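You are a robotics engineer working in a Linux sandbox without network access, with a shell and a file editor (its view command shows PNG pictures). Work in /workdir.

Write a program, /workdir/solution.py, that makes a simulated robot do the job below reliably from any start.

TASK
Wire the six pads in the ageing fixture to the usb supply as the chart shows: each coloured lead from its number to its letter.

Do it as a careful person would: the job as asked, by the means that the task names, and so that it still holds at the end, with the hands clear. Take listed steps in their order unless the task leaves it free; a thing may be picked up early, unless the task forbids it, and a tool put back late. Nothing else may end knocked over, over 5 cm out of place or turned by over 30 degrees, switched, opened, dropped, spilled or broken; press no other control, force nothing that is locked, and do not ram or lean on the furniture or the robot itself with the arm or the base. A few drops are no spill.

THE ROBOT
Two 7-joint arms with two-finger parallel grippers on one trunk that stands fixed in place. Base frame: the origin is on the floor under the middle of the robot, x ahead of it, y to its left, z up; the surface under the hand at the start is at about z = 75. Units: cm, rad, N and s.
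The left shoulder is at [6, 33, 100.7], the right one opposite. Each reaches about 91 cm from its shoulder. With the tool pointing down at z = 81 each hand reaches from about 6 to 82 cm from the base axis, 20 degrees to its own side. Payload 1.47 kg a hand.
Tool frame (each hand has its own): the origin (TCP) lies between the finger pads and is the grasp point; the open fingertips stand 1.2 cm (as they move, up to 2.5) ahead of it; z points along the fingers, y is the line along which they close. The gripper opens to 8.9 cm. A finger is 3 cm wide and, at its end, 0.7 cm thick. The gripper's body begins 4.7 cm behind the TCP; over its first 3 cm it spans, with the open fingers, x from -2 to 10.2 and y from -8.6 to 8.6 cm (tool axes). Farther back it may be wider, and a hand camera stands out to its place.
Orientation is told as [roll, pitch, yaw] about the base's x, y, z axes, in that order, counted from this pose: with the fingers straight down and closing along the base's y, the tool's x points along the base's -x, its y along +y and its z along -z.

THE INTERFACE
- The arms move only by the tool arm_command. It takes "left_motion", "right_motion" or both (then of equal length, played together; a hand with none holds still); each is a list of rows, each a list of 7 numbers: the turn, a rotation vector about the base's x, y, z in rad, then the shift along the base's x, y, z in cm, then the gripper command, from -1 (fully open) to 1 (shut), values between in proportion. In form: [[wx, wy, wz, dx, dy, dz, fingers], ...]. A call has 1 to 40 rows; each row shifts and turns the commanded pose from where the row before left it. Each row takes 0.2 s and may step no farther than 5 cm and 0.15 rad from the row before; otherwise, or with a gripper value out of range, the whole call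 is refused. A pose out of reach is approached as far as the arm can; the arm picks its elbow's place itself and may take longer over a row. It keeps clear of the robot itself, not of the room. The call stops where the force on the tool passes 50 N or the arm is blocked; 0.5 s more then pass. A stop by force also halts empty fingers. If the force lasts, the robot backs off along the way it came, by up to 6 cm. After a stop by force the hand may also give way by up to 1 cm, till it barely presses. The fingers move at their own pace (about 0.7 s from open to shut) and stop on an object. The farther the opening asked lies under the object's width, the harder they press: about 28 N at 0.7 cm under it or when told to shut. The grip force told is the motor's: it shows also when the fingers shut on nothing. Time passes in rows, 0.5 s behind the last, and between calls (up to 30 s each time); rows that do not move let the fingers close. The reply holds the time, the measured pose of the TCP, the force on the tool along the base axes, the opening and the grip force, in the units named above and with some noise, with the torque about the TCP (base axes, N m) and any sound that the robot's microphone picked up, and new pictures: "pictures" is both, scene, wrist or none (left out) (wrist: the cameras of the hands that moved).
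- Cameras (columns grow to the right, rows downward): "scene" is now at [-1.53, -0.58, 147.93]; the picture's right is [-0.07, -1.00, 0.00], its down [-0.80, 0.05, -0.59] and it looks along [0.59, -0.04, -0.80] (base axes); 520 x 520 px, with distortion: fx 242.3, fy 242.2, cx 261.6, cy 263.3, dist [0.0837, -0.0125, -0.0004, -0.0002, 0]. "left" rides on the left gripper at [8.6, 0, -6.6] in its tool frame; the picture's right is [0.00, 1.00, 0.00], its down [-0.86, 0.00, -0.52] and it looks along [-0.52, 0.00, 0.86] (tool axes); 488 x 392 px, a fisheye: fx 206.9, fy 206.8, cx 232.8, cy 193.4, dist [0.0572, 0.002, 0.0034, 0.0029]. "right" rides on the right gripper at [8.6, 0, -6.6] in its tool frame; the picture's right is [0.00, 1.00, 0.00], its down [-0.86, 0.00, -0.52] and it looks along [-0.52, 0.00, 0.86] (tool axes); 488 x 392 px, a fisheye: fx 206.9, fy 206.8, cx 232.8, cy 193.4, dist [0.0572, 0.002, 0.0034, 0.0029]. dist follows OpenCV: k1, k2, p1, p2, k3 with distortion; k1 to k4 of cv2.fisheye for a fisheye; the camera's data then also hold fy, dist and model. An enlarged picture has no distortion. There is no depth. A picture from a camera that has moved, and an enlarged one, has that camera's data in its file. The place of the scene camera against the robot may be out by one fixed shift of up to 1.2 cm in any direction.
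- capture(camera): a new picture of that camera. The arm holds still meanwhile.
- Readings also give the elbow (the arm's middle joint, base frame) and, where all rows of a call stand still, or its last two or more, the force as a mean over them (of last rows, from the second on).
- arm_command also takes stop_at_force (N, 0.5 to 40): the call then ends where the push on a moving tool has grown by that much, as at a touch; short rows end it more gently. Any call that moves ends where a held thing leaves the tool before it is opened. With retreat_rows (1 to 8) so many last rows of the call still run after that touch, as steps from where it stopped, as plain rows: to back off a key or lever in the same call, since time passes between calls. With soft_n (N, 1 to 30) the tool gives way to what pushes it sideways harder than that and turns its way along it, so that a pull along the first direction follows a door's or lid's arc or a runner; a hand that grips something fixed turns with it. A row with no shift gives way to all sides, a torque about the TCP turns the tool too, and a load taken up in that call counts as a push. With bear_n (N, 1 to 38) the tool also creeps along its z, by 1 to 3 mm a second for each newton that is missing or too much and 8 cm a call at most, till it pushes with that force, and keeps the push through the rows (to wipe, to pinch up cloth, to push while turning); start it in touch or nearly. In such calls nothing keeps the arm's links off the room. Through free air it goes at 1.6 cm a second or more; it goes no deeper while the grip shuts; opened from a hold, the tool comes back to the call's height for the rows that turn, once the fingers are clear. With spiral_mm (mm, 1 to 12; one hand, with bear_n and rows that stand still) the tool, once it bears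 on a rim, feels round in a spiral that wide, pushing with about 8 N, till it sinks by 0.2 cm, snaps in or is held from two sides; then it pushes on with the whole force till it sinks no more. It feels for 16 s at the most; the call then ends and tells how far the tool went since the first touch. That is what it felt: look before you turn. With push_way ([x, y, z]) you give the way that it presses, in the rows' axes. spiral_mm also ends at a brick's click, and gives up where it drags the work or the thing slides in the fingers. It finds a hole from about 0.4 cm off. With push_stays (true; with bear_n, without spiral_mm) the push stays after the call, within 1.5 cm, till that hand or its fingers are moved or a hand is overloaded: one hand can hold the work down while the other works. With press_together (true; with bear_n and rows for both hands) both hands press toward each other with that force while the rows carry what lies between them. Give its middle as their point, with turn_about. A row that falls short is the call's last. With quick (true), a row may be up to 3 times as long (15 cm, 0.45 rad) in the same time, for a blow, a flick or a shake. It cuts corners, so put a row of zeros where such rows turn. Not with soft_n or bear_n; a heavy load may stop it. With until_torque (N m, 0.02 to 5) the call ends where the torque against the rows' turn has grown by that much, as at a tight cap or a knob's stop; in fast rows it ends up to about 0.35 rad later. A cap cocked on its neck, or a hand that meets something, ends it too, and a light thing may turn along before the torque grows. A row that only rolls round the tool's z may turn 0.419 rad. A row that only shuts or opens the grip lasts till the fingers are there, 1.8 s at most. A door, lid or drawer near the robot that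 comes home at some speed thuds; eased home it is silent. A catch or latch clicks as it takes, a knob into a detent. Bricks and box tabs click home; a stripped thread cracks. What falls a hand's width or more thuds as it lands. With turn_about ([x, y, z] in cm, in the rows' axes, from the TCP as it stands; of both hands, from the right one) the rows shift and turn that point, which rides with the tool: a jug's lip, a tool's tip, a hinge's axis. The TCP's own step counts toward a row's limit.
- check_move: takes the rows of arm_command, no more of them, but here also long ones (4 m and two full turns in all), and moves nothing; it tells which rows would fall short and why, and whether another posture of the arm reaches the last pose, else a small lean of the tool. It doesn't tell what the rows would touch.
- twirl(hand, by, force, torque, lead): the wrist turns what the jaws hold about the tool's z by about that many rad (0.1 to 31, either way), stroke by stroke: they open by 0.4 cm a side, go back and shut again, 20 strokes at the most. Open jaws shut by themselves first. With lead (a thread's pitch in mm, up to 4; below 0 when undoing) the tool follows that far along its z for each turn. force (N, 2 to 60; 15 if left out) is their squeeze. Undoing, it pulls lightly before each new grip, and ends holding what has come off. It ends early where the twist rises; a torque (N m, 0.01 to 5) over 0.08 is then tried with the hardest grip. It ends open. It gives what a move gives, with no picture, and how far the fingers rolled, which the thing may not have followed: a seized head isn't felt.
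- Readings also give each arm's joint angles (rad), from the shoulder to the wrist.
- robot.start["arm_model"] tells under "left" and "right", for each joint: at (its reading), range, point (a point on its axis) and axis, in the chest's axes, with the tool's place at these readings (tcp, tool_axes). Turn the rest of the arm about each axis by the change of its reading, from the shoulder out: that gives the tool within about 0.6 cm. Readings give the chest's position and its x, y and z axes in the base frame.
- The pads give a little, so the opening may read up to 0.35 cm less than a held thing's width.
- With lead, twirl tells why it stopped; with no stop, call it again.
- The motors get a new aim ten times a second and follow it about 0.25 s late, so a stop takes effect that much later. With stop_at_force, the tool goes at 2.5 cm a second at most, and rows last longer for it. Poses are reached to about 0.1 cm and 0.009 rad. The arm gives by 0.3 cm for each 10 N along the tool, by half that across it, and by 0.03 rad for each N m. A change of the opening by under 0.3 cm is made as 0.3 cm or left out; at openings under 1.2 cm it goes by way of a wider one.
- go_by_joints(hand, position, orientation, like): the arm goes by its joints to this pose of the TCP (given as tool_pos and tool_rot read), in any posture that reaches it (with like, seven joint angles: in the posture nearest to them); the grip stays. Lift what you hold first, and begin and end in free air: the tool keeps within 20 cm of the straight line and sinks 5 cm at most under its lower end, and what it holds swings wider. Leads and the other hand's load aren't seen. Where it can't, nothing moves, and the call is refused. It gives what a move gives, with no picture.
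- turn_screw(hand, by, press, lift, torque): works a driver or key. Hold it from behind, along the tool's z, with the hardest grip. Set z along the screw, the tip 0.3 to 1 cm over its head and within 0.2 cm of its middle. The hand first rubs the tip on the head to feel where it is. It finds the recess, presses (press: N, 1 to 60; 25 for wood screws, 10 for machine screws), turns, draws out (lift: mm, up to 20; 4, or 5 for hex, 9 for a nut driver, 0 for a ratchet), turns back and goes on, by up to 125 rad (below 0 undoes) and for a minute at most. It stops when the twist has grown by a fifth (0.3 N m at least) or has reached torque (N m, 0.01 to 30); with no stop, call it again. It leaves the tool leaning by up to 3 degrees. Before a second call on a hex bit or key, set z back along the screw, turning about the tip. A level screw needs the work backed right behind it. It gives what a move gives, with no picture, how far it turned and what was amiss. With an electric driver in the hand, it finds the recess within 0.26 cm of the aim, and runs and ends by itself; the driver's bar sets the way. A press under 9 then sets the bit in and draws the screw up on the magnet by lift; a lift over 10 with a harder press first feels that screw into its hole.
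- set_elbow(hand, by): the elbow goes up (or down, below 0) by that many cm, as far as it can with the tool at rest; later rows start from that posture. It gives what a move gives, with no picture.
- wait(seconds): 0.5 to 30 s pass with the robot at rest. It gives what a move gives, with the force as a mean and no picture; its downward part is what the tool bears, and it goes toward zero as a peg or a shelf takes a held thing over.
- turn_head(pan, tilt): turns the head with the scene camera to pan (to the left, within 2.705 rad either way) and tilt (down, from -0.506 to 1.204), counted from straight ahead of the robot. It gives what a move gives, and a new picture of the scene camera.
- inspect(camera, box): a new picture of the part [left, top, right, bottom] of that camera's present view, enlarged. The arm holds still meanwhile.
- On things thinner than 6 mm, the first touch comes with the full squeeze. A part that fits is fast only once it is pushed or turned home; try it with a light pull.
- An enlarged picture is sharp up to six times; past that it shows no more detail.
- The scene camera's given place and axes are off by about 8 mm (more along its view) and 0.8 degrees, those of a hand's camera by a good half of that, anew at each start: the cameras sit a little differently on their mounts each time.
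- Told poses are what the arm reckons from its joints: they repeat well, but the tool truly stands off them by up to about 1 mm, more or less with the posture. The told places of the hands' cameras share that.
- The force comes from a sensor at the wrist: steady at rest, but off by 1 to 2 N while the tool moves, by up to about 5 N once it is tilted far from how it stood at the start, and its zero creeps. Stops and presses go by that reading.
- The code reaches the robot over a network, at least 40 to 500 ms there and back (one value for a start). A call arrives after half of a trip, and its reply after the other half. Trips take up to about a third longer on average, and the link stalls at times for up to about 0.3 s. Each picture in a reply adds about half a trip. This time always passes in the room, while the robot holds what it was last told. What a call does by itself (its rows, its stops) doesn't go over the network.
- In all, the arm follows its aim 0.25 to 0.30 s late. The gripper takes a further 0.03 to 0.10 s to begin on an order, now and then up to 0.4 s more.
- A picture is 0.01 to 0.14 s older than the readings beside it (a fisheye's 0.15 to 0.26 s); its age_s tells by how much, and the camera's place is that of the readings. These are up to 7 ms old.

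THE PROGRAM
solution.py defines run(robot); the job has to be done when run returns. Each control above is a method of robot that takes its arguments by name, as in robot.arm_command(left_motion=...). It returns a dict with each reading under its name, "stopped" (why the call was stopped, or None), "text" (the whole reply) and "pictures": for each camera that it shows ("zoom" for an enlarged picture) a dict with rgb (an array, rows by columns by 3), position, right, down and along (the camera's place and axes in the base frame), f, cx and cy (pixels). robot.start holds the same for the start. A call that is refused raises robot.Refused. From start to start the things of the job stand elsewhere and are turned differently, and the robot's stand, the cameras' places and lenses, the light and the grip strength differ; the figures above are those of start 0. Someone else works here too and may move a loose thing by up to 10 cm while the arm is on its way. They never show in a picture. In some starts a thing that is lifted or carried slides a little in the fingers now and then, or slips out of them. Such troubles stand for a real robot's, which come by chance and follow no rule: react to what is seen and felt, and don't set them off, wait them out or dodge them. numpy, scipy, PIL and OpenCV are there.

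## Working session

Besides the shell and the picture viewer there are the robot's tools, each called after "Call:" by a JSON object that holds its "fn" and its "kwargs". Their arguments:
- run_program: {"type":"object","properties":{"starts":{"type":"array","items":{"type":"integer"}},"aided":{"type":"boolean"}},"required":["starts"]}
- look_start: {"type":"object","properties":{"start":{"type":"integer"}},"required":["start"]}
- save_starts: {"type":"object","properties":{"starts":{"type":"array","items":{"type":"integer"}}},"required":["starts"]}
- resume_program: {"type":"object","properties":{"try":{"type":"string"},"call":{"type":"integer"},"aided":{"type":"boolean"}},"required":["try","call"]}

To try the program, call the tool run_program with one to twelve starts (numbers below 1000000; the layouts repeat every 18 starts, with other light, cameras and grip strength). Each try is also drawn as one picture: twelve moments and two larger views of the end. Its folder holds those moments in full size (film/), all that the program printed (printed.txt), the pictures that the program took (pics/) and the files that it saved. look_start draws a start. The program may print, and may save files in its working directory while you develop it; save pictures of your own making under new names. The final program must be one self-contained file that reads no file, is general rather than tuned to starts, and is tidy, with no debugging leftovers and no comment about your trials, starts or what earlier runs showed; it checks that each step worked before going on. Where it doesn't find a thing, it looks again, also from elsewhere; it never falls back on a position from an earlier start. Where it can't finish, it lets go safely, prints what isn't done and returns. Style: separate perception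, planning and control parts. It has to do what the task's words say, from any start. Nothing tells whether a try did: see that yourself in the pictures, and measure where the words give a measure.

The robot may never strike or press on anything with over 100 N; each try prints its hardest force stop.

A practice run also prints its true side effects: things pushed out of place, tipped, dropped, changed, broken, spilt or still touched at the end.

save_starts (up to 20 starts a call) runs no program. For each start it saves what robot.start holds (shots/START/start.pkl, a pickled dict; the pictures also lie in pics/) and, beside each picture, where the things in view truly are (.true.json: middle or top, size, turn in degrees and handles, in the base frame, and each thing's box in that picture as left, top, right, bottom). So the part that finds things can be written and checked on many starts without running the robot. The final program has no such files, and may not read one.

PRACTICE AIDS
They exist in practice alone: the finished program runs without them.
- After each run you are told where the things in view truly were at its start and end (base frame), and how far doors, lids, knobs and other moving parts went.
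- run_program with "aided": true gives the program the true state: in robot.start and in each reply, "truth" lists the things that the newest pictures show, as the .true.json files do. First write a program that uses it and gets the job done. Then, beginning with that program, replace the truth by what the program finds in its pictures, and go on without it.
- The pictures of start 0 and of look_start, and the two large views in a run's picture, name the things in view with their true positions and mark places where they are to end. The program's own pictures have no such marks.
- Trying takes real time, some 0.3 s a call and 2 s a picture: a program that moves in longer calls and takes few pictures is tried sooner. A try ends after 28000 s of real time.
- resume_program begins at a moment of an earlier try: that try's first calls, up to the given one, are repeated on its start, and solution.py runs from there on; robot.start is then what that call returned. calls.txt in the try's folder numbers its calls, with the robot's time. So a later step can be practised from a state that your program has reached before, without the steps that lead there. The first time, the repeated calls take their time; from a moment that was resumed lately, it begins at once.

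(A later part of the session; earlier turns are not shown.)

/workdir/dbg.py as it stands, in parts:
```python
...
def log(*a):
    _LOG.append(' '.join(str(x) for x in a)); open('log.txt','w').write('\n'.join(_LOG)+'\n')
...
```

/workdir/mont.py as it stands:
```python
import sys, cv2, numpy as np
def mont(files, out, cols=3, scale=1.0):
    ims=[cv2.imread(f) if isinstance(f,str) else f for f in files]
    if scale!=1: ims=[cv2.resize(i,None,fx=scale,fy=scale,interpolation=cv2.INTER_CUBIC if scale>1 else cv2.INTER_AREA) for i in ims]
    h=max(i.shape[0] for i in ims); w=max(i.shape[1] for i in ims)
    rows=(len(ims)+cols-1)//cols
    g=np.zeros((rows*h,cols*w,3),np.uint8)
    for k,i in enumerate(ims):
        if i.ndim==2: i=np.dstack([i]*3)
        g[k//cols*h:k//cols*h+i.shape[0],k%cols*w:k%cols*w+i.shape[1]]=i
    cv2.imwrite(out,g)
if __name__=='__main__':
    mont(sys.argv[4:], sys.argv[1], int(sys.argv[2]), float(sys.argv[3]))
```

Call:
{"fn": "run_program", "kwargs": {"starts": [13008,13009,13010,13011,13012,13013,12997,12999,13001,13003,13005,13007]}}

```text
start 13008: the program ran to its end; ended at 1856 s after 949 calls; force stops 0; side effects: none; picture: runs/038_start13008/film.png
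truly, at the start (base frame, cm): red test lead middle [38.4, 17.5, 75.2]; wide red plug middle [39.7, 2.1, 75.4], turned -168.0 degrees; small red plug middle [43.8, 3.0, 75.4], turned -168.0 degrees; yellow test lead middle [26.3, -14.4, 75.2]; wide yellow plug middle [28.0, 1.0, 75.4], turned -14.0 degrees; small yellow plug middle [32.1, 0.0, 75.4], turned -14.0 degrees; blue test lead middle [47.6, -21.6, 75.2]; wide blue plug middle [44.9, -7.6, 75.4], turned 24.0 degrees; small blue plug middle [48.8, -5.9, 75.4], turned 24.0 degrees; white test lead middle [47.8, 29.8, 75.2]; wide white plug middle [46.0, 15.8, 75.4], turned 158.0 degrees; small white plug middle [49.9, 14.2, 75.4], turned 158.0 degrees; black test lead middle [28.5, 39.6, 75.2]; wide black plug middle [29.0, 24.1, 75.4], turned -170.0 degrees; small black plug middle [33.1, 24.8, 75.4], turned -170.0 degrees; orange test lead middle [37.5, -21.8, 75.2]
truly, at the end (base frame, cm): red test lead middle [45.7, 10.4, 77.1]; wide red plug middle [52.1, 31.8, 79.2], turned -90.0 degrees; small red plug middle [52.1, -5.8, 79.2], turned -90.0 degrees; yellow test lead middle [43.5, 6.1, 77.3]; wide yellow plug middle [52.1, 27.3, 79.2], turned -90.0 degrees; small yellow plug middle [52.1, -1.3, 79.2], turned -89.0 degrees; blue test lead middle [44.0, 1.2, 76.9]; wide blue plug middle [52.1, 22.8, 79.2], turned -90.0 degrees; small blue plug middle [52.1, -14.7, 79.1], turned -90.0 degrees; white test lead middle [49.9, 8.2, 76.8]; wide white plug middle [52.1, 18.3, 79.2], turned -90.0 degrees; small white plug middle [52.0, -10.4, 79.2], turned -87.0 degrees; black test lead middle [42.7, -6.3, 77.0]; wide black plug middle [52.1, 13.7, 79.2], turned -88.0 degrees; small black plug middle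 [52.1, -23.8, 79.2], turned -90.0 degrees; orange test lead middle [42.5, -9.2, 76.8]
All leads are plugged in.
seated 12 actions 35 probes 18 pops 1

start 13009: the program ran to its end; ended at 1010 s after 503 calls; force stops 0; side effects: none; picture: runs/038_start13009/film.png
truly, at the start (base frame, cm): red test lead middle [48.7, 16.1, 75.2]; wide red plug middle [49.8, 0.6, 75.4], turned -168.0 degrees; small red plug middle [53.9, 1.5, 75.4], turned -168.0 degrees; yellow test lead middle [36.5, -41.5, 73.9]; wide yellow plug middle [42.1, -27.3, 75.5], turned -30.0 degrees; small yellow plug middle [45.7, -29.4, 75.4], turned -30.0 degrees; blue test lead middle [63.9, -43.4, 75.3]; wide blue plug middle [59.3, -29.2, 75.4], turned 17.0 degrees; small blue plug middle [63.3, -27.9, 75.4], turned 17.0 degrees; white test lead middle [60.4, 2.5, 75.2]; wide white plug middle [60.2, -13.3, 75.4], turned -157.0 degrees; small white plug middle [64.1, -11.7, 75.4], turned -157.0 degrees; black test lead middle [46.4, 3.1, 75.2]; wide black plug middle [46.0, -11.1, 75.4], turned 164.0 degrees; small black plug middle [50.0, -12.3, 75.4], turned 164.0 degrees; orange test lead middle [60.6, -35.4, 75.2]
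truly, at the end (base frame, cm): red test lead middle [56.6, -7.4, 76.6]; wide red plug middle [67.1, 11.8, 79.2], turned -90.0 degrees; small red plug middle [67.1, -25.7, 79.2], turned 90.0 degrees; yellow test lead middle [54.8, -8.8, 77.3]; wide yellow plug middle [67.0, 7.3, 79.2], turned -90.0 degrees; small yellow plug middle [67.1, -21.2, 79.2], turned -90.0 degrees; blue test lead middle [59.4, -17.9, 76.6]; wide blue plug middle [67.1, 2.7, 79.2], turned -86.0 degrees; small blue plug middle [67.1, -34.7, 79.2], turned -90.0 degrees; white test lead middle [61.3, -11.4, 77.3]; wide white plug middle [67.1, -1.8, 79.2], turned -89.0 degrees; small white plug middle [67.1, -30.2, 79.2], turned -91.0 degrees; black test lead middle [58.3, -24.8, 77.1]; wide black plug middle [67.1, -6.3, 79.2], turned -90.0 degrees; small black plug middle [67.1, -43.7, 79.2], turned -90.0 degrees; orange test lead middle [61.4, -26.5, 76.1]
All leads are plugged in.
seated 12 actions 16 probes 12 pops 0

start 13010: the program ran to its end; ended at 1157 s after 533 calls; force stops 0; side effects: none; picture: runs/038_start13010/film.png
truly, at the start (base frame, cm): red test lead middle [46.3, 24.2, 75.2]; wide red plug middle [45.4, 8.7, 75.4], turned -175.0 degrees; small red plug middle [49.6, 9.1, 75.4], turned -175.0 degrees; yellow test lead middle [41.2, -26.0, 75.2]; wide yellow plug middle [42.6, -10.9, 75.4], turned -7.0 degrees; small yellow plug middle [46.8, -11.4, 75.4], turned -7.0 degrees; blue test lead middle [49.9, -39.4, 75.3]; wide blue plug middle [54.8, -24.9, 75.4], turned -23.0 degrees; small blue plug middle [58.6, -26.5, 75.4], turned -27.0 degrees; white test lead middle [53.8, 12.5, 75.2]; wide white plug middle [55.4, -2.9, 75.4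], turned -166.0 degrees; small white plug middle [59.5, -1.9, 75.4], turned -166.0 degrees; black test lead middle [38.9, 19.8, 75.2]; wide black plug middle [37.9, 4.4, 75.4], turned -176.0 degrees; small black plug middle [42.1, 4.7, 75.4], turned -176.0 degrees; orange test lead middle [48.4, -33.7, 75.3]
truly, at the end (base frame, cm): red test lead middle [51.7, -2.0, 76.5]; wide red plug middle [62.1, 16.7, 79.2], turned -87.0 degrees; small red plug middle [62.1, -20.8, 79.2], turned 90.0 degrees; yellow test lead middle [51.0, -4.3, 77.0]; wide yellow plug middle [62.1, 12.3, 79.2], turned -90.0 degrees; small yellow plug middle [62.1, -16.3, 79.2], turned -90.0 degrees; blue test lead middle [58.5, -12.6, 76.5]; wide blue plug middle [62.1, 7.7, 79.2], turned -90.0 degrees; small blue plug middle [62.1, -29.7, 79.2], turned -90.0 degrees; white test lead middle [57.6, -16.6, 78.4]; wide white plug middle [62.1, 3.3, 79.2], turned -90.0 degrees; small white plug middle [62.1, -25.3, 79.2], turned -90.0 degrees; black test lead middle [51.1, -19.5, 77.3]; wide black plug middle [62.1, -1.2, 79.2], turned -90.0 degrees; small black plug middle [62.1, -38.8, 79.2], turned -90.0 degrees; orange test lead middle [57.5, -23.7, 77.8]
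All leads are plugged in.
seated 12 actions 14 probes 12 pops 0

start 13011: the program ran to its end; ended at 1009 s after 537 calls; force stops 0; side effects: none; picture: runs/038_start13011/film.png
truly, at the start (base frame, cm): red test lead middle [50.3, 8.5, 75.3]; wide red plug middle [43.5, -5.1, 75.4], turned 161.0 degrees; small red plug middle [47.4, -6.5, 75.4], turned 161.0 degrees; yellow test lead middle [41.1, -22.9, 75.2]; wide yellow plug middle [34.9, -8.6, 75.4], turned 16.0 degrees; small yellow plug middle [39.0, -7.6, 75.4], turned 16.0 degrees; blue test lead middle [54.1, -33.0, 75.2]; wide blue plug middle [50.9, -17.9, 75.4], turned 4.0 degrees; small blue plug middle [55.1, -17.5, 75.4], turned 4.0 degrees; white test lead middle [44.5, 22.2, 75.2]; wide white plug middle [49.5, 7.5, 75.4], turned -153.0 degrees; small white plug middle [53.2, 9.4, 75.4], turned -153.0 degrees; black test lead middle [31.5, 26.6, 75.2]; wide black plug middle [31.1, 11.1, 75.4], turned -174.0 degrees; small black plug middle [35.3, 11.6, 75.4], turned -174.0 degrees; orange test lead middle [39.6, -34.1, 75.3]
truly, at the end (base frame, cm): red test lead middle [50.0, 3.6, 76.5]; wide red plug middle [57.1, 21.8, 79.2], turned -90.0 degrees; small red plug middle [57.1, -15.7, 79.2], turned -90.0 degrees; yellow test lead middle [43.9, 2.5, 76.6]; wide yellow plug middle [57.1, 17.3, 79.2], turned -90.0 degrees; small yellow plug middle [57.1, -11.2, 79.2], turned -90.0 degrees; blue test lead middle [50.9, -8.5, 77.0]; wide blue plug middle [57.1, 12.8, 79.2], turned -90.0 degrees; small blue plug middle [57.1, -24.7, 79.2], turned -90.0 degrees; white test lead middle [53.2, 0.2, 76.5]; wide white plug middle [57.1, 8.3, 79.2], turned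 -90.0 degrees; small white plug middle [57.1, -20.2, 79.2], turned -90.0 degrees; black test lead middle [47.8, -14.8, 77.2]; wide black plug middle [57.1, 3.7, 79.2], turned -90.0 degrees; small black plug middle [57.1, -33.7, 79.2], turned -90.0 degrees; orange test lead middle [48.5, -18.2, 76.4]
All leads are plugged in.
seated 12 actions 18 probes 12 pops 0

start 13012: the program ran to its end; ended at 1692 s after 851 calls; force stops 0; side effects: none; picture: runs/038_start13012/film.png
truly, at the start (base frame, cm): red test lead middle [56.7, -0.1, 75.2]; wide red plug middle [60.3, -13.2, 75.4], turned 178.0 degrees; small red plug middle [64.5, -13.4, 75.4], turned 178.0 degrees; yellow test lead middle [47.2, -23.6, 75.3]; wide yellow plug middle [46.6, -9.1, 75.4], turned 13.0 degrees; small yellow plug middle [50.7, -8.2, 75.4], turned 13.0 degrees; blue test lead middle [64.3, -37.9, 75.2]; wide blue plug middle [58.7, -23.5, 75.4], turned 13.0 degrees; small blue plug middle [62.8, -22.5, 75.4], turned 13.0 degrees; white test lead middle [60.2, 11.8, 75.2]; wide white plug middle [59.8, -3.7, 75.4], turned -174.0 degrees; small white plug middle [63.9, -3.2, 75.4], turned -174.0 degrees; black test lead middle [44.6, 15.7, 75.2]; wide black plug middle [45.1, 0.3, 75.4], turned -170.0 degrees; small black plug middle [49.3, 1.0, 75.4], turned -170.0 degrees; orange test lead middle [44.4, -31.4, 75.2]
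truly, at the end (base frame, cm): red test lead middle [61.3, -4.4, 76.5]; wide red plug middle [67.0, 16.8, 79.2], turned -90.0 degrees; small red plug middle [67.1, -20.8, 79.2], turned -90.0 degrees; yellow test lead middle [56.9, -5.2, 76.7]; wide yellow plug middle [67.1, 12.3, 79.2], turned -90.0 degrees; small yellow plug middle [67.1, -16.2, 79.2], turned -92.0 degrees; blue test lead middle [60.6, -13.4, 76.5]; wide blue plug middle [67.1, 7.8, 79.2], turned -89.0 degrees; small blue plug middle [67.1, -29.7, 79.2], turned -91.0 degrees; white test lead middle [64.0, -7.0, 76.5]; wide white plug middle [67.1, 3.3, 79.2], turned -90.0 degrees; small white plug middle [67.1, -25.2, 79.2], turned -90.0 degrees; black test lead middle [55.8, -20.0, 76.8]; wide black plug middle [67.1, -1.2, 79.2], turned -89.0 degrees; small black plug middle [67.1, -38.8, 79.2], turned 90.0 degrees; orange test lead middle [59.3, -21.7, 76.8]
All leads are plugged in.
seated 12 actions 23 probes 32 pops 0

start 13013: the program ran to its end; ended at 1347 s after 652 calls; force stops 0; side effects: none; picture: runs/038_start13013/film.png
truly, at the start (base frame, cm): red test lead middle [34.8, 26.9, 75.3]; wide red plug middle [41.6, 12.9, 75.4], turned -146.0 degrees; small red plug middle [45.3, 15.6, 75.5], turned -148.0 degrees; yellow test lead middle [40.6, -25.5, 75.4]; wide yellow plug middle [32.1, -13.0, 75.4], turned 19.0 degrees; small yellow plug middle [34.5, -11.1, 75.4], turned 25.0 degrees; blue test lead middle [54.3, -24.2, 75.2]; wide blue plug middle [49.4, -9.5, 75.4], turned 10.0 degrees; small blue plug middle [53.6, -8.7, 75.4], turned 10.0 degrees; white test lead middle [53.8, 20.0, 75.2]; wide white plug middle [50.4, 4.8, 75.4],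 turned 175.0 degrees; small white plug middle [54.5, 4.5, 75.4], turned 175.0 degrees; black test lead middle [41.9, 27.6, 75.3]; wide black plug middle [32.3, 15.6, 75.5], turned 150.0 degrees; small black plug middle [36.2, 13.0, 75.5], turned 149.0 degrees; orange test lead middle [40.9, -15.8, 75.2]
truly, at the end (base frame, cm): red test lead middle [48.8, 8.8, 77.4]; wide red plug middle [57.1, 26.7, 79.2], turned -89.0 degrees; small red plug middle [57.1, -10.7, 79.2], turned -90.0 degrees; yellow test lead middle [43.8, 7.5, 76.7]; wide yellow plug middle [57.1, 22.3, 79.2], turned -90.0 degrees; small yellow plug middle [57.1, -6.2, 79.2], turned -90.0 degrees; blue test lead middle [51.8, -3.6, 76.2]; wide blue plug middle [57.1, 17.8, 79.2], turned -90.0 degrees; small blue plug middle [57.1, -19.7, 79.2], turned -90.0 degrees; white test lead middle [53.3, 2.9, 76.3]; wide white plug middle [57.1, 13.3, 79.2], turned -90.0 degrees; small white plug middle [57.1, -15.2, 79.2], turned -90.0 degrees; black test lead middle [50.8, -10.1, 76.5]; wide black plug middle [57.1, 8.8, 79.2], turned -90.0 degrees; small black plug middle [57.1, -28.7, 79.2], turned -90.0 degrees; orange test lead middle [48.3, -11.6, 76.9]
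All leads are plugged in.
seated 12 actions 19 probes 12 pops 0

start 12997: the program ran to its end; ended at 1191 s after 580 calls; force stops 0; side effects: none; picture: runs/038_start12997/film.png
truly, at the start (base frame, cm): red test lead middle [54.8, 1.9, 75.3]; wide red plug middle [52.6, -13.7, 75.4], turned -179.0 degrees; small red plug middle [56.9, -13.2, 75.4], turned 179.0 degrees; yellow test lead middle [39.3, -34.4, 75.2]; wide yellow plug middle [36.4, -19.2, 75.4], turned 3.0 degrees; small yellow plug middle [40.6, -18.9, 75.4], turned 3.0 degrees; blue test lead middle [55.3, -35.9, 75.3]; wide blue plug middle [55.9, -20.3, 75.4], turned -11.0 degrees; small blue plug middle [60.2, -21.3, 75.4], turned -11.0 degrees; white test lead middle [58.4, 9.2, 75.3]; wide white plug middle [54.7, -5.8, 75.4], turned 171.0 degrees; small white plug middle [58.9, -6.3, 75.4], turned 175.0 degrees; black test lead middle [54.1, 6.3, 75.4]; wide black plug middle [42.7, -5.3, 75.4], turned 144.0 degrees; small black plug middle [47.4, -6.8, 75.5], turned 140.0 degrees; orange test lead middle [53.3, -43.1, 75.3]
truly, at the end (base frame, cm): red test lead middle [54.2, -8.0, 76.2]; wide red plug middle [62.1, 11.8, 79.2], turned -90.0 degrees; small red plug middle [62.1, -25.7, 79.2], turned -90.0 degrees; yellow test lead middle [51.9, -10.1, 76.8]; wide yellow plug middle [62.1, 7.3, 79.2], turned -90.0 degrees; small yellow plug middle [62.1, -21.2, 79.2], turned -90.0 degrees; blue test lead middle [54.9, -18.3, 76.7]; wide blue plug middle [62.1, 2.8, 79.2], turned -90.0 degrees; small blue plug middle [62.1, -34.7, 79.2], turned -90.0 degrees; white test lead middle [57.3, -14.1, 77.3]; wide white plug middle [62.1, -1.7, 79.2],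 turned -90.0 degrees; small white plug middle [62.1, -30.2, 79.2], turned -90.0 degrees; black test lead middle [54.5, -22.8, 76.7]; wide black plug middle [62.1, -6.2, 79.2], turned -90.0 degrees; small black plug middle [62.1, -43.7, 79.2], turned -90.0 degrees; orange test lead middle [56.9, -27.4, 76.3]
All leads are plugged in.
seated 12 actions 19 probes 14 pops 0

start 12999: the program ran to its end; ended at 1143 s after 518 calls; force stops 0; side effects: none; picture: runs/038_start12999/film.png
truly, at the start (base frame, cm): red test lead middle [34.7, 18.9, 75.3]; wide red plug middle [41.4, 5.4, 75.4], turned -146.0 degrees; small red plug middle [44.9, 7.7, 75.4], turned -146.0 degrees; yellow test lead middle [39.3, -29.7, 75.2]; wide yellow plug middle [32.1, -16.0, 75.4], turned 20.0 degrees; small yellow plug middle [36.1, -14.6, 75.4], turned 20.0 degrees; blue test lead middle [52.7, -21.6, 75.2]; wide blue plug middle [50.8, -6.9, 75.4], turned 13.0 degrees; small blue plug middle [54.9, -5.9, 75.4], turned 13.0 degrees; white test lead middle [54.7, 22.5, 75.2]; wide white plug middle [51.9, 7.3, 75.4], turned 177.0 degrees; small white plug middle [56.1, 7.1, 75.4], turned 177.0 degrees; black test lead middle [43.9, 28.2, 75.2]; wide black plug middle [33.9, 16.4, 75.4], turned 147.0 degrees; small black plug middle [37.4, 14.1, 75.4], turned 147.0 degrees; orange test lead middle [38.2, -22.5, 75.3]
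truly, at the end (base frame, cm): red test lead middle [51.2, 2.3, 78.3]; wide red plug middle [57.1, 21.8, 79.2], turned -90.0 degrees; small red plug middle [57.1, -15.7, 79.2], turned -90.0 degrees; yellow test lead middle [43.8, 2.5, 76.8]; wide yellow plug middle [57.1, 17.3, 79.2], turned -90.0 degrees; small yellow plug middle [57.1, -11.2, 79.2], turned -90.0 degrees; blue test lead middle [53.1, -6.5, 76.7]; wide blue plug middle [57.1, 12.8, 79.2], turned -90.0 degrees; small blue plug middle [57.1, -24.7, 79.2], turned -90.0 degrees; white test lead middle [53.2, -2.3, 76.4]; wide white plug middle [57.1, 8.3, 79.2], turned -90.0 degrees; small white plug middle [57.1, -20.2, 79.2], turned -90.0 degrees; black test lead middle [48.9, -12.1, 76.6]; wide black plug middle [57.1, 3.8, 79.3], turned -90.0 degrees; small black plug middle [57.1, -33.7, 79.3], turned 89.0 degrees; orange test lead middle [48.8, -15.0, 76.6]
All leads are plugged in.
seated 12 actions 16 probes 17 pops 0

start 13001: the program ran to its end; ended at 1051 s after 438 calls; force stops 0; side effects: none; picture: runs/038_start13001/film.png
truly, at the start (base frame, cm): red test lead middle [40.0, 21.8, 75.3]; wide red plug middle [41.1, 6.6, 75.6], turned -169.0 degrees; small red plug middle [45.1, 7.0, 75.5], turned -167.0 degrees; yellow test lead middle [32.7, -20.2, 75.2]; wide yellow plug middle [36.2, -5.2, 75.4], turned -20.0 degrees; small yellow plug middle [40.1, -6.6, 75.4], turned -19.0 degrees; blue test lead middle [51.5, -30.1, 75.2]; wide blue plug middle [49.7, -14.8, 75.4], turned -1.0 degrees; small blue plug middle [53.9, -14.8, 75.4], turned -1.0 degrees; white test lead middle [53.0, 18.4, 75.3]; wide white plug middle [51.6, 3.8, 75.4], turned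 168.0 degrees; small white plug middle [55.7, 2.9, 75.4], turned 168.0 degrees; black test lead middle [42.4, 15.2, 75.3]; wide black plug middle [32.1, 3.7, 75.4], turned 146.0 degrees; small black plug middle [35.6, 1.3, 75.4], turned 146.0 degrees; orange test lead middle [33.4, -27.9, 75.3]
truly, at the end (base frame, cm): red test lead middle [50.2, 2.9, 77.8]; wide red plug middle [57.1, 21.8, 79.3], turned -89.0 degrees; small red plug middle [57.1, -15.7, 79.2], turned -91.0 degrees; yellow test lead middle [44.9, -1.1, 77.0]; wide yellow plug middle [57.1, 17.3, 79.3], turned -90.0 degrees; small yellow plug middle [57.1, -11.2, 79.2], turned -90.0 degrees; blue test lead middle [50.5, -8.2, 76.4]; wide blue plug middle [57.1, 12.8, 79.2], turned -90.0 degrees; small blue plug middle [57.1, -24.7, 79.2], turned -90.0 degrees; white test lead middle [52.0, -3.0, 76.5]; wide white plug middle [57.1, 8.3, 79.2], turned -90.0 degrees; small white plug middle [57.1, -20.2, 79.2], turned -90.0 degrees; black test lead middle [48.1, -11.8, 76.8]; wide black plug middle [57.1, 3.8, 79.2], turned -90.0 degrees; small black plug middle [57.1, -33.7, 79.2], turned 90.0 degrees; orange test lead middle [45.8, -13.7, 78.9]
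All leads are plugged in.
seated 12 actions 14 probes 12 pops 0

start 13003: the program ran to its end; ended at 1051 s after 495 calls; force stops 0; side effects: none; picture: runs/038_start13003/film.png
truly, at the start (base frame, cm): red test lead middle [43.9, 16.7, 75.4]; wide red plug middle [39.2, 2.3, 75.4], turned 170.0 degrees; small red plug middle [43.3, 1.6, 75.4], turned 170.0 degrees; yellow test lead middle [29.2, -23.5, 75.2]; wide yellow plug middle [25.4, -8.5, 75.4], turned 6.0 degrees; small yellow plug middle [29.6, -8.0, 75.4], turned 6.0 degrees; blue test lead middle [41.8, -24.9, 75.2]; wide blue plug middle [44.6, -9.7, 75.4], turned -18.0 degrees; small blue plug middle [48.6, -11.0, 75.4], turned -18.0 degrees; white test lead middle [38.2, 25.0, 75.3]; wide white plug middle [43.9, 10.8, 75.4], turned -156.0 degrees; small white plug middle [47.6, 12.7, 75.4], turned -153.0 degrees; black test lead middle [32.3, 30.1, 75.3]; wide black plug middle [26.7, 16.0, 75.4], turned 169.0 degrees; small black plug middle [30.5, 14.4, 75.4], turned 167.0 degrees; orange test lead middle [39.7, -23.5, 75.4]
truly, at the end (base frame, cm): red test lead middle [48.4, 8.6, 77.7]; wide red plug middle [52.1, 26.7, 79.2], turned -89.0 degrees; small red plug middle [52.1, -10.8, 79.2], turned -90.0 degrees; yellow test lead middle [38.8, 7.8, 76.8]; wide yellow plug middle [52.1, 22.3, 79.2], turned -90.0 degrees; small yellow plug middle [52.1, -6.2, 79.2], turned -90.0 degrees; blue test lead middle [43.8, 0.9, 77.2]; wide blue plug middle [52.1, 17.8, 79.2], turned -90.0 degrees; small blue plug middle [52.1, -19.7, 79.2], turned -92.0 degrees; white test lead middle [43.9, 3.1, 77.7]; wide white plug middle [52.1, 13.2, 79.3], turned 90.0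 degrees; small white plug middle [52.1, -15.2, 79.2], turned -91.0 degrees; black test lead middle [42.9, -9.9, 77.0]; wide black plug middle [52.1, 8.7, 79.2], turned -90.0 degrees; small black plug middle [52.1, -28.8, 79.2], turned -90.0 degrees; orange test lead middle [43.9, -13.0, 76.4]
All leads are plugged in.
seated 12 actions 16 probes 13 pops 0

start 13005: the program ran to its end; ended at 992 s after 514 calls; force stops 0; side effects: none; picture: runs/038_start13005/film.png
truly, at the start (base frame, cm): red test lead middle [41.9, 28.4, 75.2]; wide red plug middle [37.8, 13.5, 75.4], turned 172.0 degrees; small red plug middle [41.9, 12.9, 75.4], turned 172.0 degrees; yellow test lead middle [23.3, -21.4, 75.0]; wide yellow plug middle [27.1, -6.4, 75.4], turned -22.0 degrees; small yellow plug middle [31.0, -7.9, 75.4], turned -22.0 degrees; blue test lead middle [49.4, -30.9, 75.2]; wide blue plug middle [44.4, -16.3, 75.4], turned 11.0 degrees; small blue plug middle [48.6, -15.5, 75.4], turned 11.0 degrees; white test lead middle [47.7, 24.9, 75.2]; wide white plug middle [45.6, 9.6, 75.4], turned 180.0 degrees; small white plug middle [49.8, 9.5, 75.4], turned 180.0 degrees; black test lead middle [28.7, 26.3, 75.2]; wide black plug middle [25.6, 11.1, 75.4], turned 176.0 degrees; small black plug middle [29.8, 10.8, 75.4], turned 176.0 degrees; orange test lead middle [34.4, -34.1, 75.2]
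truly, at the end (base frame, cm): red test lead middle [47.0, 3.7, 77.0]; wide red plug middle [52.1, 21.8, 79.2], turned -90.0 degrees; small red plug middle [52.1, -15.8, 79.2], turned 90.0 degrees; yellow test lead middle [38.8, 2.8, 76.7]; wide yellow plug middle [52.1, 17.3, 79.2], turned -90.0 degrees; small yellow plug middle [52.1, -11.2, 79.2], turned -90.0 degrees; blue test lead middle [47.2, -8.9, 76.7]; wide blue plug middle [52.1, 12.8, 79.2], turned -90.0 degrees; small blue plug middle [52.1, -24.7, 79.2], turned -92.0 degrees; white test lead middle [48.7, -2.3, 76.7]; wide white plug middle [52.1, 8.2, 79.2], turned -90.0 degrees; small white plug middle [52.1, -20.3, 79.2], turned -90.0 degrees; black test lead middle [43.1, -14.8, 77.0]; wide black plug middle [52.1, 3.7, 79.2], turned -90.0 degrees; small black plug middle [52.1, -33.7, 79.2], turned -90.0 degrees; orange test lead middle [43.4, -18.2, 76.3]
All leads are plugged in.
seated 12 actions 15 probes 14 pops 0

start 13007: the program ran to its end; ended at 996 s after 510 calls; force stops 0; side effects: none; picture: runs/038_start13007/film.png
truly, at the start (base frame, cm): red test lead middle [37.2, 25.6, 75.2]; wide red plug middle [41.3, 10.8, 75.4], turned -157.0 degrees; small red plug middle [45.2, 12.4, 75.4], turned -157.0 degrees; yellow test lead middle [33.6, -13.9, 75.2]; wide yellow plug middle [30.2, 1.2, 75.4], turned 6.0 degrees; small yellow plug middle [34.4, 1.5, 75.4], turned 5.0 degrees; blue test lead middle [52.1, -17.0, 75.2]; wide blue plug middle [48.9, -2.7, 75.4], turned 20.0 degrees; small blue plug middle [52.8, -1.2, 75.4], turned 20.0 degrees; white test lead middle [49.1, 21.4, 75.2]; wide white plug middle [49.5, 5.9, 75.4], turned -171.0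 degrees; small white plug middle [53.6, 6.5, 75.4], turned -171.0 degrees; black test lead middle [25.2, 25.1, 71.9]; wide black plug middle [31.2, 11.9, 75.5], turned -146.0 degrees; small black plug middle [34.5, 14.4, 75.5], turned -144.0 degrees; orange test lead middle [36.4, -21.7, 75.3]
truly, at the end (base frame, cm): red test lead middle [50.8, 7.8, 76.3]; wide red plug middle [57.1, 26.8, 79.1], turned -90.0 degrees; small red plug middle [57.1, -10.7, 79.2], turned -90.0 degrees; yellow test lead middle [46.3, 2.7, 76.8]; wide yellow plug middle [57.1, 22.3, 79.2], turned -90.0 degrees; small yellow plug middle [57.1, -6.2, 79.2], turned -90.0 degrees; blue test lead middle [51.1, -1.0, 76.9]; wide blue plug middle [57.1, 17.8, 79.1], turned -90.0 degrees; small blue plug middle [57.1, -19.7, 79.2], turned -90.0 degrees; white test lead middle [53.9, 3.1, 76.6]; wide white plug middle [57.1, 13.3, 79.2], turned -90.0 degrees; small white plug middle [57.1, -15.2, 79.1], turned -92.0 degrees; black test lead middle [49.2, -9.6, 77.5]; wide black plug middle [57.0, 8.7, 79.2], turned -88.0 degrees; small black plug middle [57.1, -28.7, 79.2], turned -90.0 degrees; orange test lead middle [47.8, -12.4, 76.4]
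All leads are plugged in.
seated 12 actions 13 probes 19 pops 0
```

```bash
cd /workdir; for d in runs/038_start*; do echo "$d: $(grep '\*stand' $d/log.txt | awk '{printf "%s%s:%s/%s ", substr($2,1,1), substr($3,1,3), $4, $NF}' | sed 's/deg//g')"; grep '\*again' $d/log.txt; done
```

```text
runs/038_start12997: wred:1.7/0.91 wyel:-0.0/0.87 wblu:0.2/0.90 wwhi:-0.9/0.92 wbla:0.5/0.83 wora:-0.1/0.87 sbla:-3.0/0.85 sora:1.1/0.84 sblu:-0.4/0.87 swhi:-1.3/0.96 sred:-0.2/0.88 syel:0.0/0.87 wred:1.7/0.95 wyel:-0.0/0.85 wblu:0.0/0.95 wwhi:-1.0/0.91 wbla:0.9/0.83 wora:-0.0/0.88 sbla:-2.5/0.85 sora:-0.0/0.82 sblu:-0.3/0.89 swhi:-0.9/0.97 sred:0.0/0.83 syel:-0.0/0.85 
  *again ['whitewide']
runs/038_start12999: wred:1.5/0.95 wyel:-0.3/0.89 wblu:0.3/0.90 wwhi:-0.0/0.90 wbla:0.1/0.84 wora:0.2/0.82 sbla:-1.7/0.86 sora:-0.9/0.79 sblu:0.3/0.86 swhi:-0.9/0.96 sred:0.2/0.79 syel:0.3/0.79 
runs/038_start13001: wred:0.3/0.92 wyel:-0.1/0.86 wblu:1.5/0.88 wwhi:-1.3/0.92 wbla:2.2/0.84 wora:1.4/0.82 sbla:-2.7/0.89 sora:-0.7/0.89 sblu:0.0/0.86 swhi:-0.2/0.93 sred:-1.8/0.86 syel:0.3/0.87 
runs/038_start13003: wred:1.4/0.89 wyel:0.1/0.87 wblu:0.0/0.97 wwhi:-1.8/0.94 wbla:1.5/0.86 wora:0.1/0.90 sbla:-1.8/0.78 sora:0.2/0.78 sblu:-2.2/0.87 swhi:-2.1/0.91 sred:-0.0/0.76 syel:0.2/0.74 
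runs/038_start13005: wred:0.2/0.99 wyel:-0.2/0.97 wblu:0.3/0.93 wwhi:-1.3/0.96 wbla:1.4/0.80 wora:0.5/0.88 sbla:-2.7/0.79 sora:-0.8/0.76 sblu:-0.5/0.83 swhi:-1.9/0.90 sred:-0.6/0.81 syel:0.1/0.83 wred:1.3/1.00 wyel:0.2/0.98 wblu:0.5/0.93 wwhi:0.1/0.96 wbla:1.6/0.80 wora:0.2/0.87 sbla:-2.5/0.78 sora:-1.1/0.76 sblu:-1.3/0.83 swhi:-1.8/0.88 sred:-0.8/0.82 syel:0.3/0.84 wred:1.3/0.98 wyel:-0.6/0.97 wblu:1.1/0.93 wwhi:-0.5/0.96 wbla:1.8/0.81 wora:0.6/0.87 sbla:-2.6/0.78 sora:-1.0/0.75 sblu:-1.5/0.82 swhi:-1.5/0.89 sred:-0.8/0.82 syel:0.3/0.84 
  *again ['whitewide']
  *again ['whitewide']
runs/038_start13007: wred:1.6/0.83 wyel:0.2/0.81 wblu:0.0/0.93 wwhi:-2.7/0.93 wbla:3.3/0.79 wora:1.1/0.81 sbla:-2.0/0.82 sora:0.2/0.81 sblu:1.2/0.81 swhi:-3.6/0.93 sred:0.2/0.78 syel:0.2/0.79 wred:2.6/0.86 wyel:-0.2/0.84 wblu:0.2/0.94 wwhi:-3.1/0.95 wbla:2.9/0.78 wora:1.0/0.81 sbla:-2.1/0.79 sora:0.2/0.78 sblu:1.2/0.81 swhi:-3.6/0.93 sred:0.2/0.79 syel:0.3/0.80 wred:2.1/0.85 wyel:0.3/0.82 wblu:0.2/0.93 wwhi:-3.2/0.94 wbla:3.2/0.79 wora:0.9/0.82 sbla:-1.9/0.81 sora:0.2/0.80 sblu:1.0/0.79 swhi:-3.5/0.94 sred:0.1/0.81 syel:0.2/0.89 
  *again ['whitewide']
  *again ['whitewide']
runs/038_start13008: wred:6.4/0.88 wyel:0.0/0.81 wblu:9.3/0.97 wwhi:2.0/0.90 wbla:0.8/0.78 wora:0.1/0.79 sbla:0.1/0.84 sora:12.3/0.87 sblu:0.4/0.87 swhi:2.5/0.98 sred:-8.3/0.83 syel:0.5/0.78 wred:1.4/0.84 wyel:0.2/0.81 wblu:0.1/0.86 wwhi:1.3/0.91 wbla:1.9/0.69 wora:0.1/0.71 sbla:-1.2/0.83 sora:0.6/0.79 sblu:0.5/0.88 swhi:2.5/0.98 sred:-0.8/0.79 syel:0.6/0.77 
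  *again ['redwide']
  *again ['bluewide']
  *again ['orangesmall']
  *again ['redsmall']
runs/038_start13009: wred:1.6/0.89 wyel:-0.0/0.92 wblu:3.7/0.99 wwhi:0.9/0.96 wbla:0.4/0.80 wora:-0.1/0.83 sbla:-1.6/0.95 sora:0.1/0.92 sblu:0.0/0.90 swhi:-1.8/0.94 sred:-0.9/0.86 syel:0.2/0.86 
runs/038_start13010: wred:3.1/0.84 wyel:-0.4/0.80 wblu:-0.1/0.84 wwhi:5.6/0.92 wbla:-0.1/0.72 wora:1.4/0.79 sbla:-1.1/0.78 sora:-1.7/0.78 sblu:0.9/0.84 swhi:-9.0/1.01 sred:-1.5/0.52 syel:0.0/0.77 wred:3.1/0.83 wyel:-0.4/0.79 wblu:-0.1/0.85 wwhi:0.0/0.90 wbla:0.3/0.74 wora:1.7/0.79 sbla:-0.7/0.79 sora:-0.3/0.78 sblu:0.0/0.87 swhi:-1.6/0.82 sred:-0.0/0.52 syel:0.0/0.77 wred:3.1/0.83 wyel:-1.5/0.79 wblu:-0.2/0.85 wwhi:-0.0/0.90 wbla:-0.1/0.73 wora:1.8/0.80 sbla:-1.5/0.77 sora:-0.3/0.77 sblu:0.9/0.77 swhi:-1.7/0.92 sred:-0.0/0.52 syel:1.1/0.77 
  *again ['whitewide']
  *again ['whitesmall']
  *again ['whitewide']
runs/038_start13011: wred:1.1/0.85 wyel:0.6/0.81 wblu:0.9/0.94 wwhi:-0.1/0.90 wbla:1.0/0.81 wora:-0.2/0.81 sbla:-2.1/0.81 sora:-0.5/0.82 sblu:-0.8/0.89 swhi:-1.3/0.92 sred:-0.3/0.79 syel:-0.1/0.77 
runs/038_start13012: wred:0.8/0.93 wyel:-0.2/0.85 wblu:0.0/0.90 wwhi:-0.8/0.99 wbla:2.6/0.84 wora:-0.1/0.86 sbla:-3.0/0.92 sora:-0.3/0.93 sblu:0.2/0.87 swhi:-3.2/1.01 sred:-0.3/0.87 syel:-2.0/0.88 wred:0.8/0.92 wyel:-0.2/0.87 wblu:1.0/0.90 wwhi:-0.9/1.01 wbla:3.2/0.84 wora:1.0/0.87 sbla:-5.4/0.83 sora:-0.3/0.87 sblu:-1.4/0.86 swhi:-4.0/1.01 sred:-0.1/0.81 syel:-1.8/0.89 wred:0.9/1.01 wyel:-0.3/0.86 wblu:0.9/0.91 wwhi:-0.4/1.01 wbla:2.0/0.85 wora:1.0/0.87 sbla:-4.1/0.89 sora:0.3/0.91 sblu:0.5/0.88 swhi:-2.7/1.01 sred:-0.5/0.84 syel:-1.8/0.89 wred:0.4/0.91 wyel:-0.1/0.85 wblu:0.2/0.90 wwhi:-0.9/0.93 wbla:1.9/0.85 wora:1.0/0.87 sbla:-3.7/0.85 sora:0.3/0.88 sblu:0.3/0.85 swhi:-2.5/0.97 sred:-0.7/0.82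 syel:-1.4/0.84 
  *again ['whitewide']
  *again ['whitewide']
  *again ['blacksmall']
  *again ['whitesmall']
  *again ['blacksmall']
  *again ['whitesmall']
runs/038_start13013: wred:2.5/0.91 wyel:-0.1/0.88 wblu:0.1/0.89 wwhi:0.6/1.02 wbla:-0.1/0.84 wora:0.1/0.83 sbla:-2.3/0.79 sora:0.0/0.81 sblu:0.2/0.83 swhi:-0.5/0.94 sred:-0.8/0.78 syel:0.2/0.78 wred:2.7/0.90 wyel:-0.1/0.87 wblu:0.0/0.88 wwhi:1.0/1.01 wbla:0.1/0.84 wora:0.1/0.83 sbla:-1.7/0.80 sora:-0.3/0.82 sblu:0.2/0.82 swhi:-1.6/0.94 sred:-0.5/0.77 syel:0.2/0.78 wred:2.5/0.92 wyel:0.3/0.89 wblu:0.0/0.90 wwhi:1.6/1.00 wbla:0.1/0.84 wora:0.1/0.83 sbla:-2.2/0.78 sora:0.0/0.80 sblu:0.2/0.83 swhi:-1.4/0.95 sred:-0.2/0.78 syel:0.1/0.79 
  *again ['whitewide']
  *again ['whitewide']
```

```bash
cd /workdir && cat s2.sh; sh s2.sh 038 2>/dev/null | cut -c1-190 | awk '/13008/,/13009/' | head -60
```

```text
python3 sm.py $@ | sed -E 's/ (L\[[^]]*\]|esc[0-9.]*|y-?[0-9]+|off-0\.[0-9])//g; s/( \*search \[\])+/ *s/g; s/PASSED/P/g; s/\*lifted /^/; s/ stopped in row.{0,16}//g' | cut -c1-165
```

```bash
cd /workdir && cat > st.py <<'E'
import re,glob,sys,numpy as np
from collections import defaultdict
D=defaultdict(list)
for f in sorted(glob.glob('runs/%s_start*/log.txt'%sys.argv[1])):
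    for l in open(f):
        if '*stand' in l:
            m=re.match(r'\s*\*stand (\w+) (\w+) (\S+)deg \[(.*)\] (\S+)',l)
            x,y=map(float,m.group(4).split())
            D[m.group(1),m.group(2)].append((float(m.group(3)),x,y))
for k,v in D.items():
    v=np.array(v); print(k,'ang med %.1f'%np.median(v[:,0]),'x min %.2f med %.2f max %.2f'%(v[:,1].min(),np.median(v[:,1]),v[:,1].max()),'y min %.2f med %.2f max %.2f'%(v[:,2].min(),np.median(v[:,2]),v[:,2].max()))
E
python3 st.py 038; ls runs/038_start13008 | head -30; ls runs/038_start13008/pics | tail -20
```

```text
('wide', 'red') ang med 1.6 x min -0.25 med -0.03 max 0.04 y min -0.18 med 0.08 max 0.24
('wide', 'yellow') ang med -0.1 x min -0.18 med -0.04 max 0.03 y min 0.03 med 0.09 max 0.19
('wide', 'blue') ang med 0.2 x min -0.56 med -0.01 max 0.04 y min -0.34 med 0.03 max 0.10
('wide', 'white') ang med -0.4 x min -0.53 med -0.39 max -0.03 y min -0.19 med 0.12 max 0.29
('wide', 'black') ang med 1.4 x min -0.24 med -0.02 max 0.09 y min -0.05 med 0.09 max 0.22
('wide', 'orange') ang med 0.2 x min -0.22 med -0.06 max 0.04 y min -0.08 med 0.02 max 0.08
('small', 'black') ang med -2.1 x min 0.04 med 0.14 max 0.25 y min -0.25 med -0.08 max 0.08
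('small', 'orange') ang med 0.0 x min -0.06 med -0.01 max 0.12 y min -0.46 med -0.10 max 0.07
('small', 'blue') ang med 0.2 x min -0.02 med 0.06 max 0.18 y min -0.14 med -0.02 max 0.18
('small', 'white') ang med -1.7 x min -0.46 med -0.01 max 0.10 y min -0.26 med -0.09 max 0.08
('small', 'red') ang med -0.3 x min -0.18 med 0.03 max 0.12 y min -0.20 med -0.08 max 0.09
('small', 'yellow') ang med 0.2 x min -0.20 med -0.01 max 0.11 y min -0.11 med -0.03 max 0.11
calls.txt
film
film.png
log.txt
pics
printed.txt
solution.py
867_zoom.json
867_zoom.png
894_zoom.json
894_zoom.png
895_zoom.json
895_zoom.png
897_zoom.json
897_zoom.png
940_zoom.json
940_zoom.png
941_zoom.json
941_zoom.png
943_zoom.json
943_zoom.png
945_zoom.json
945_zoom.png
949_zoom.json
949_zoom.png
951_zoom.json
951_zoom.png
```

```bash
cd /workdir && ls runs/038_start13005/pics | tail -14 | grep png; python3 mont.py view/a.png 2 0.9 $(ls runs/038_start13005/pics/*zoom.png | tail -4)
```

```text
537_zoom.png
551_zoom.png
552_zoom.png
554_zoom.png
556_zoom.png
561_zoom.png
563_zoom.png
```

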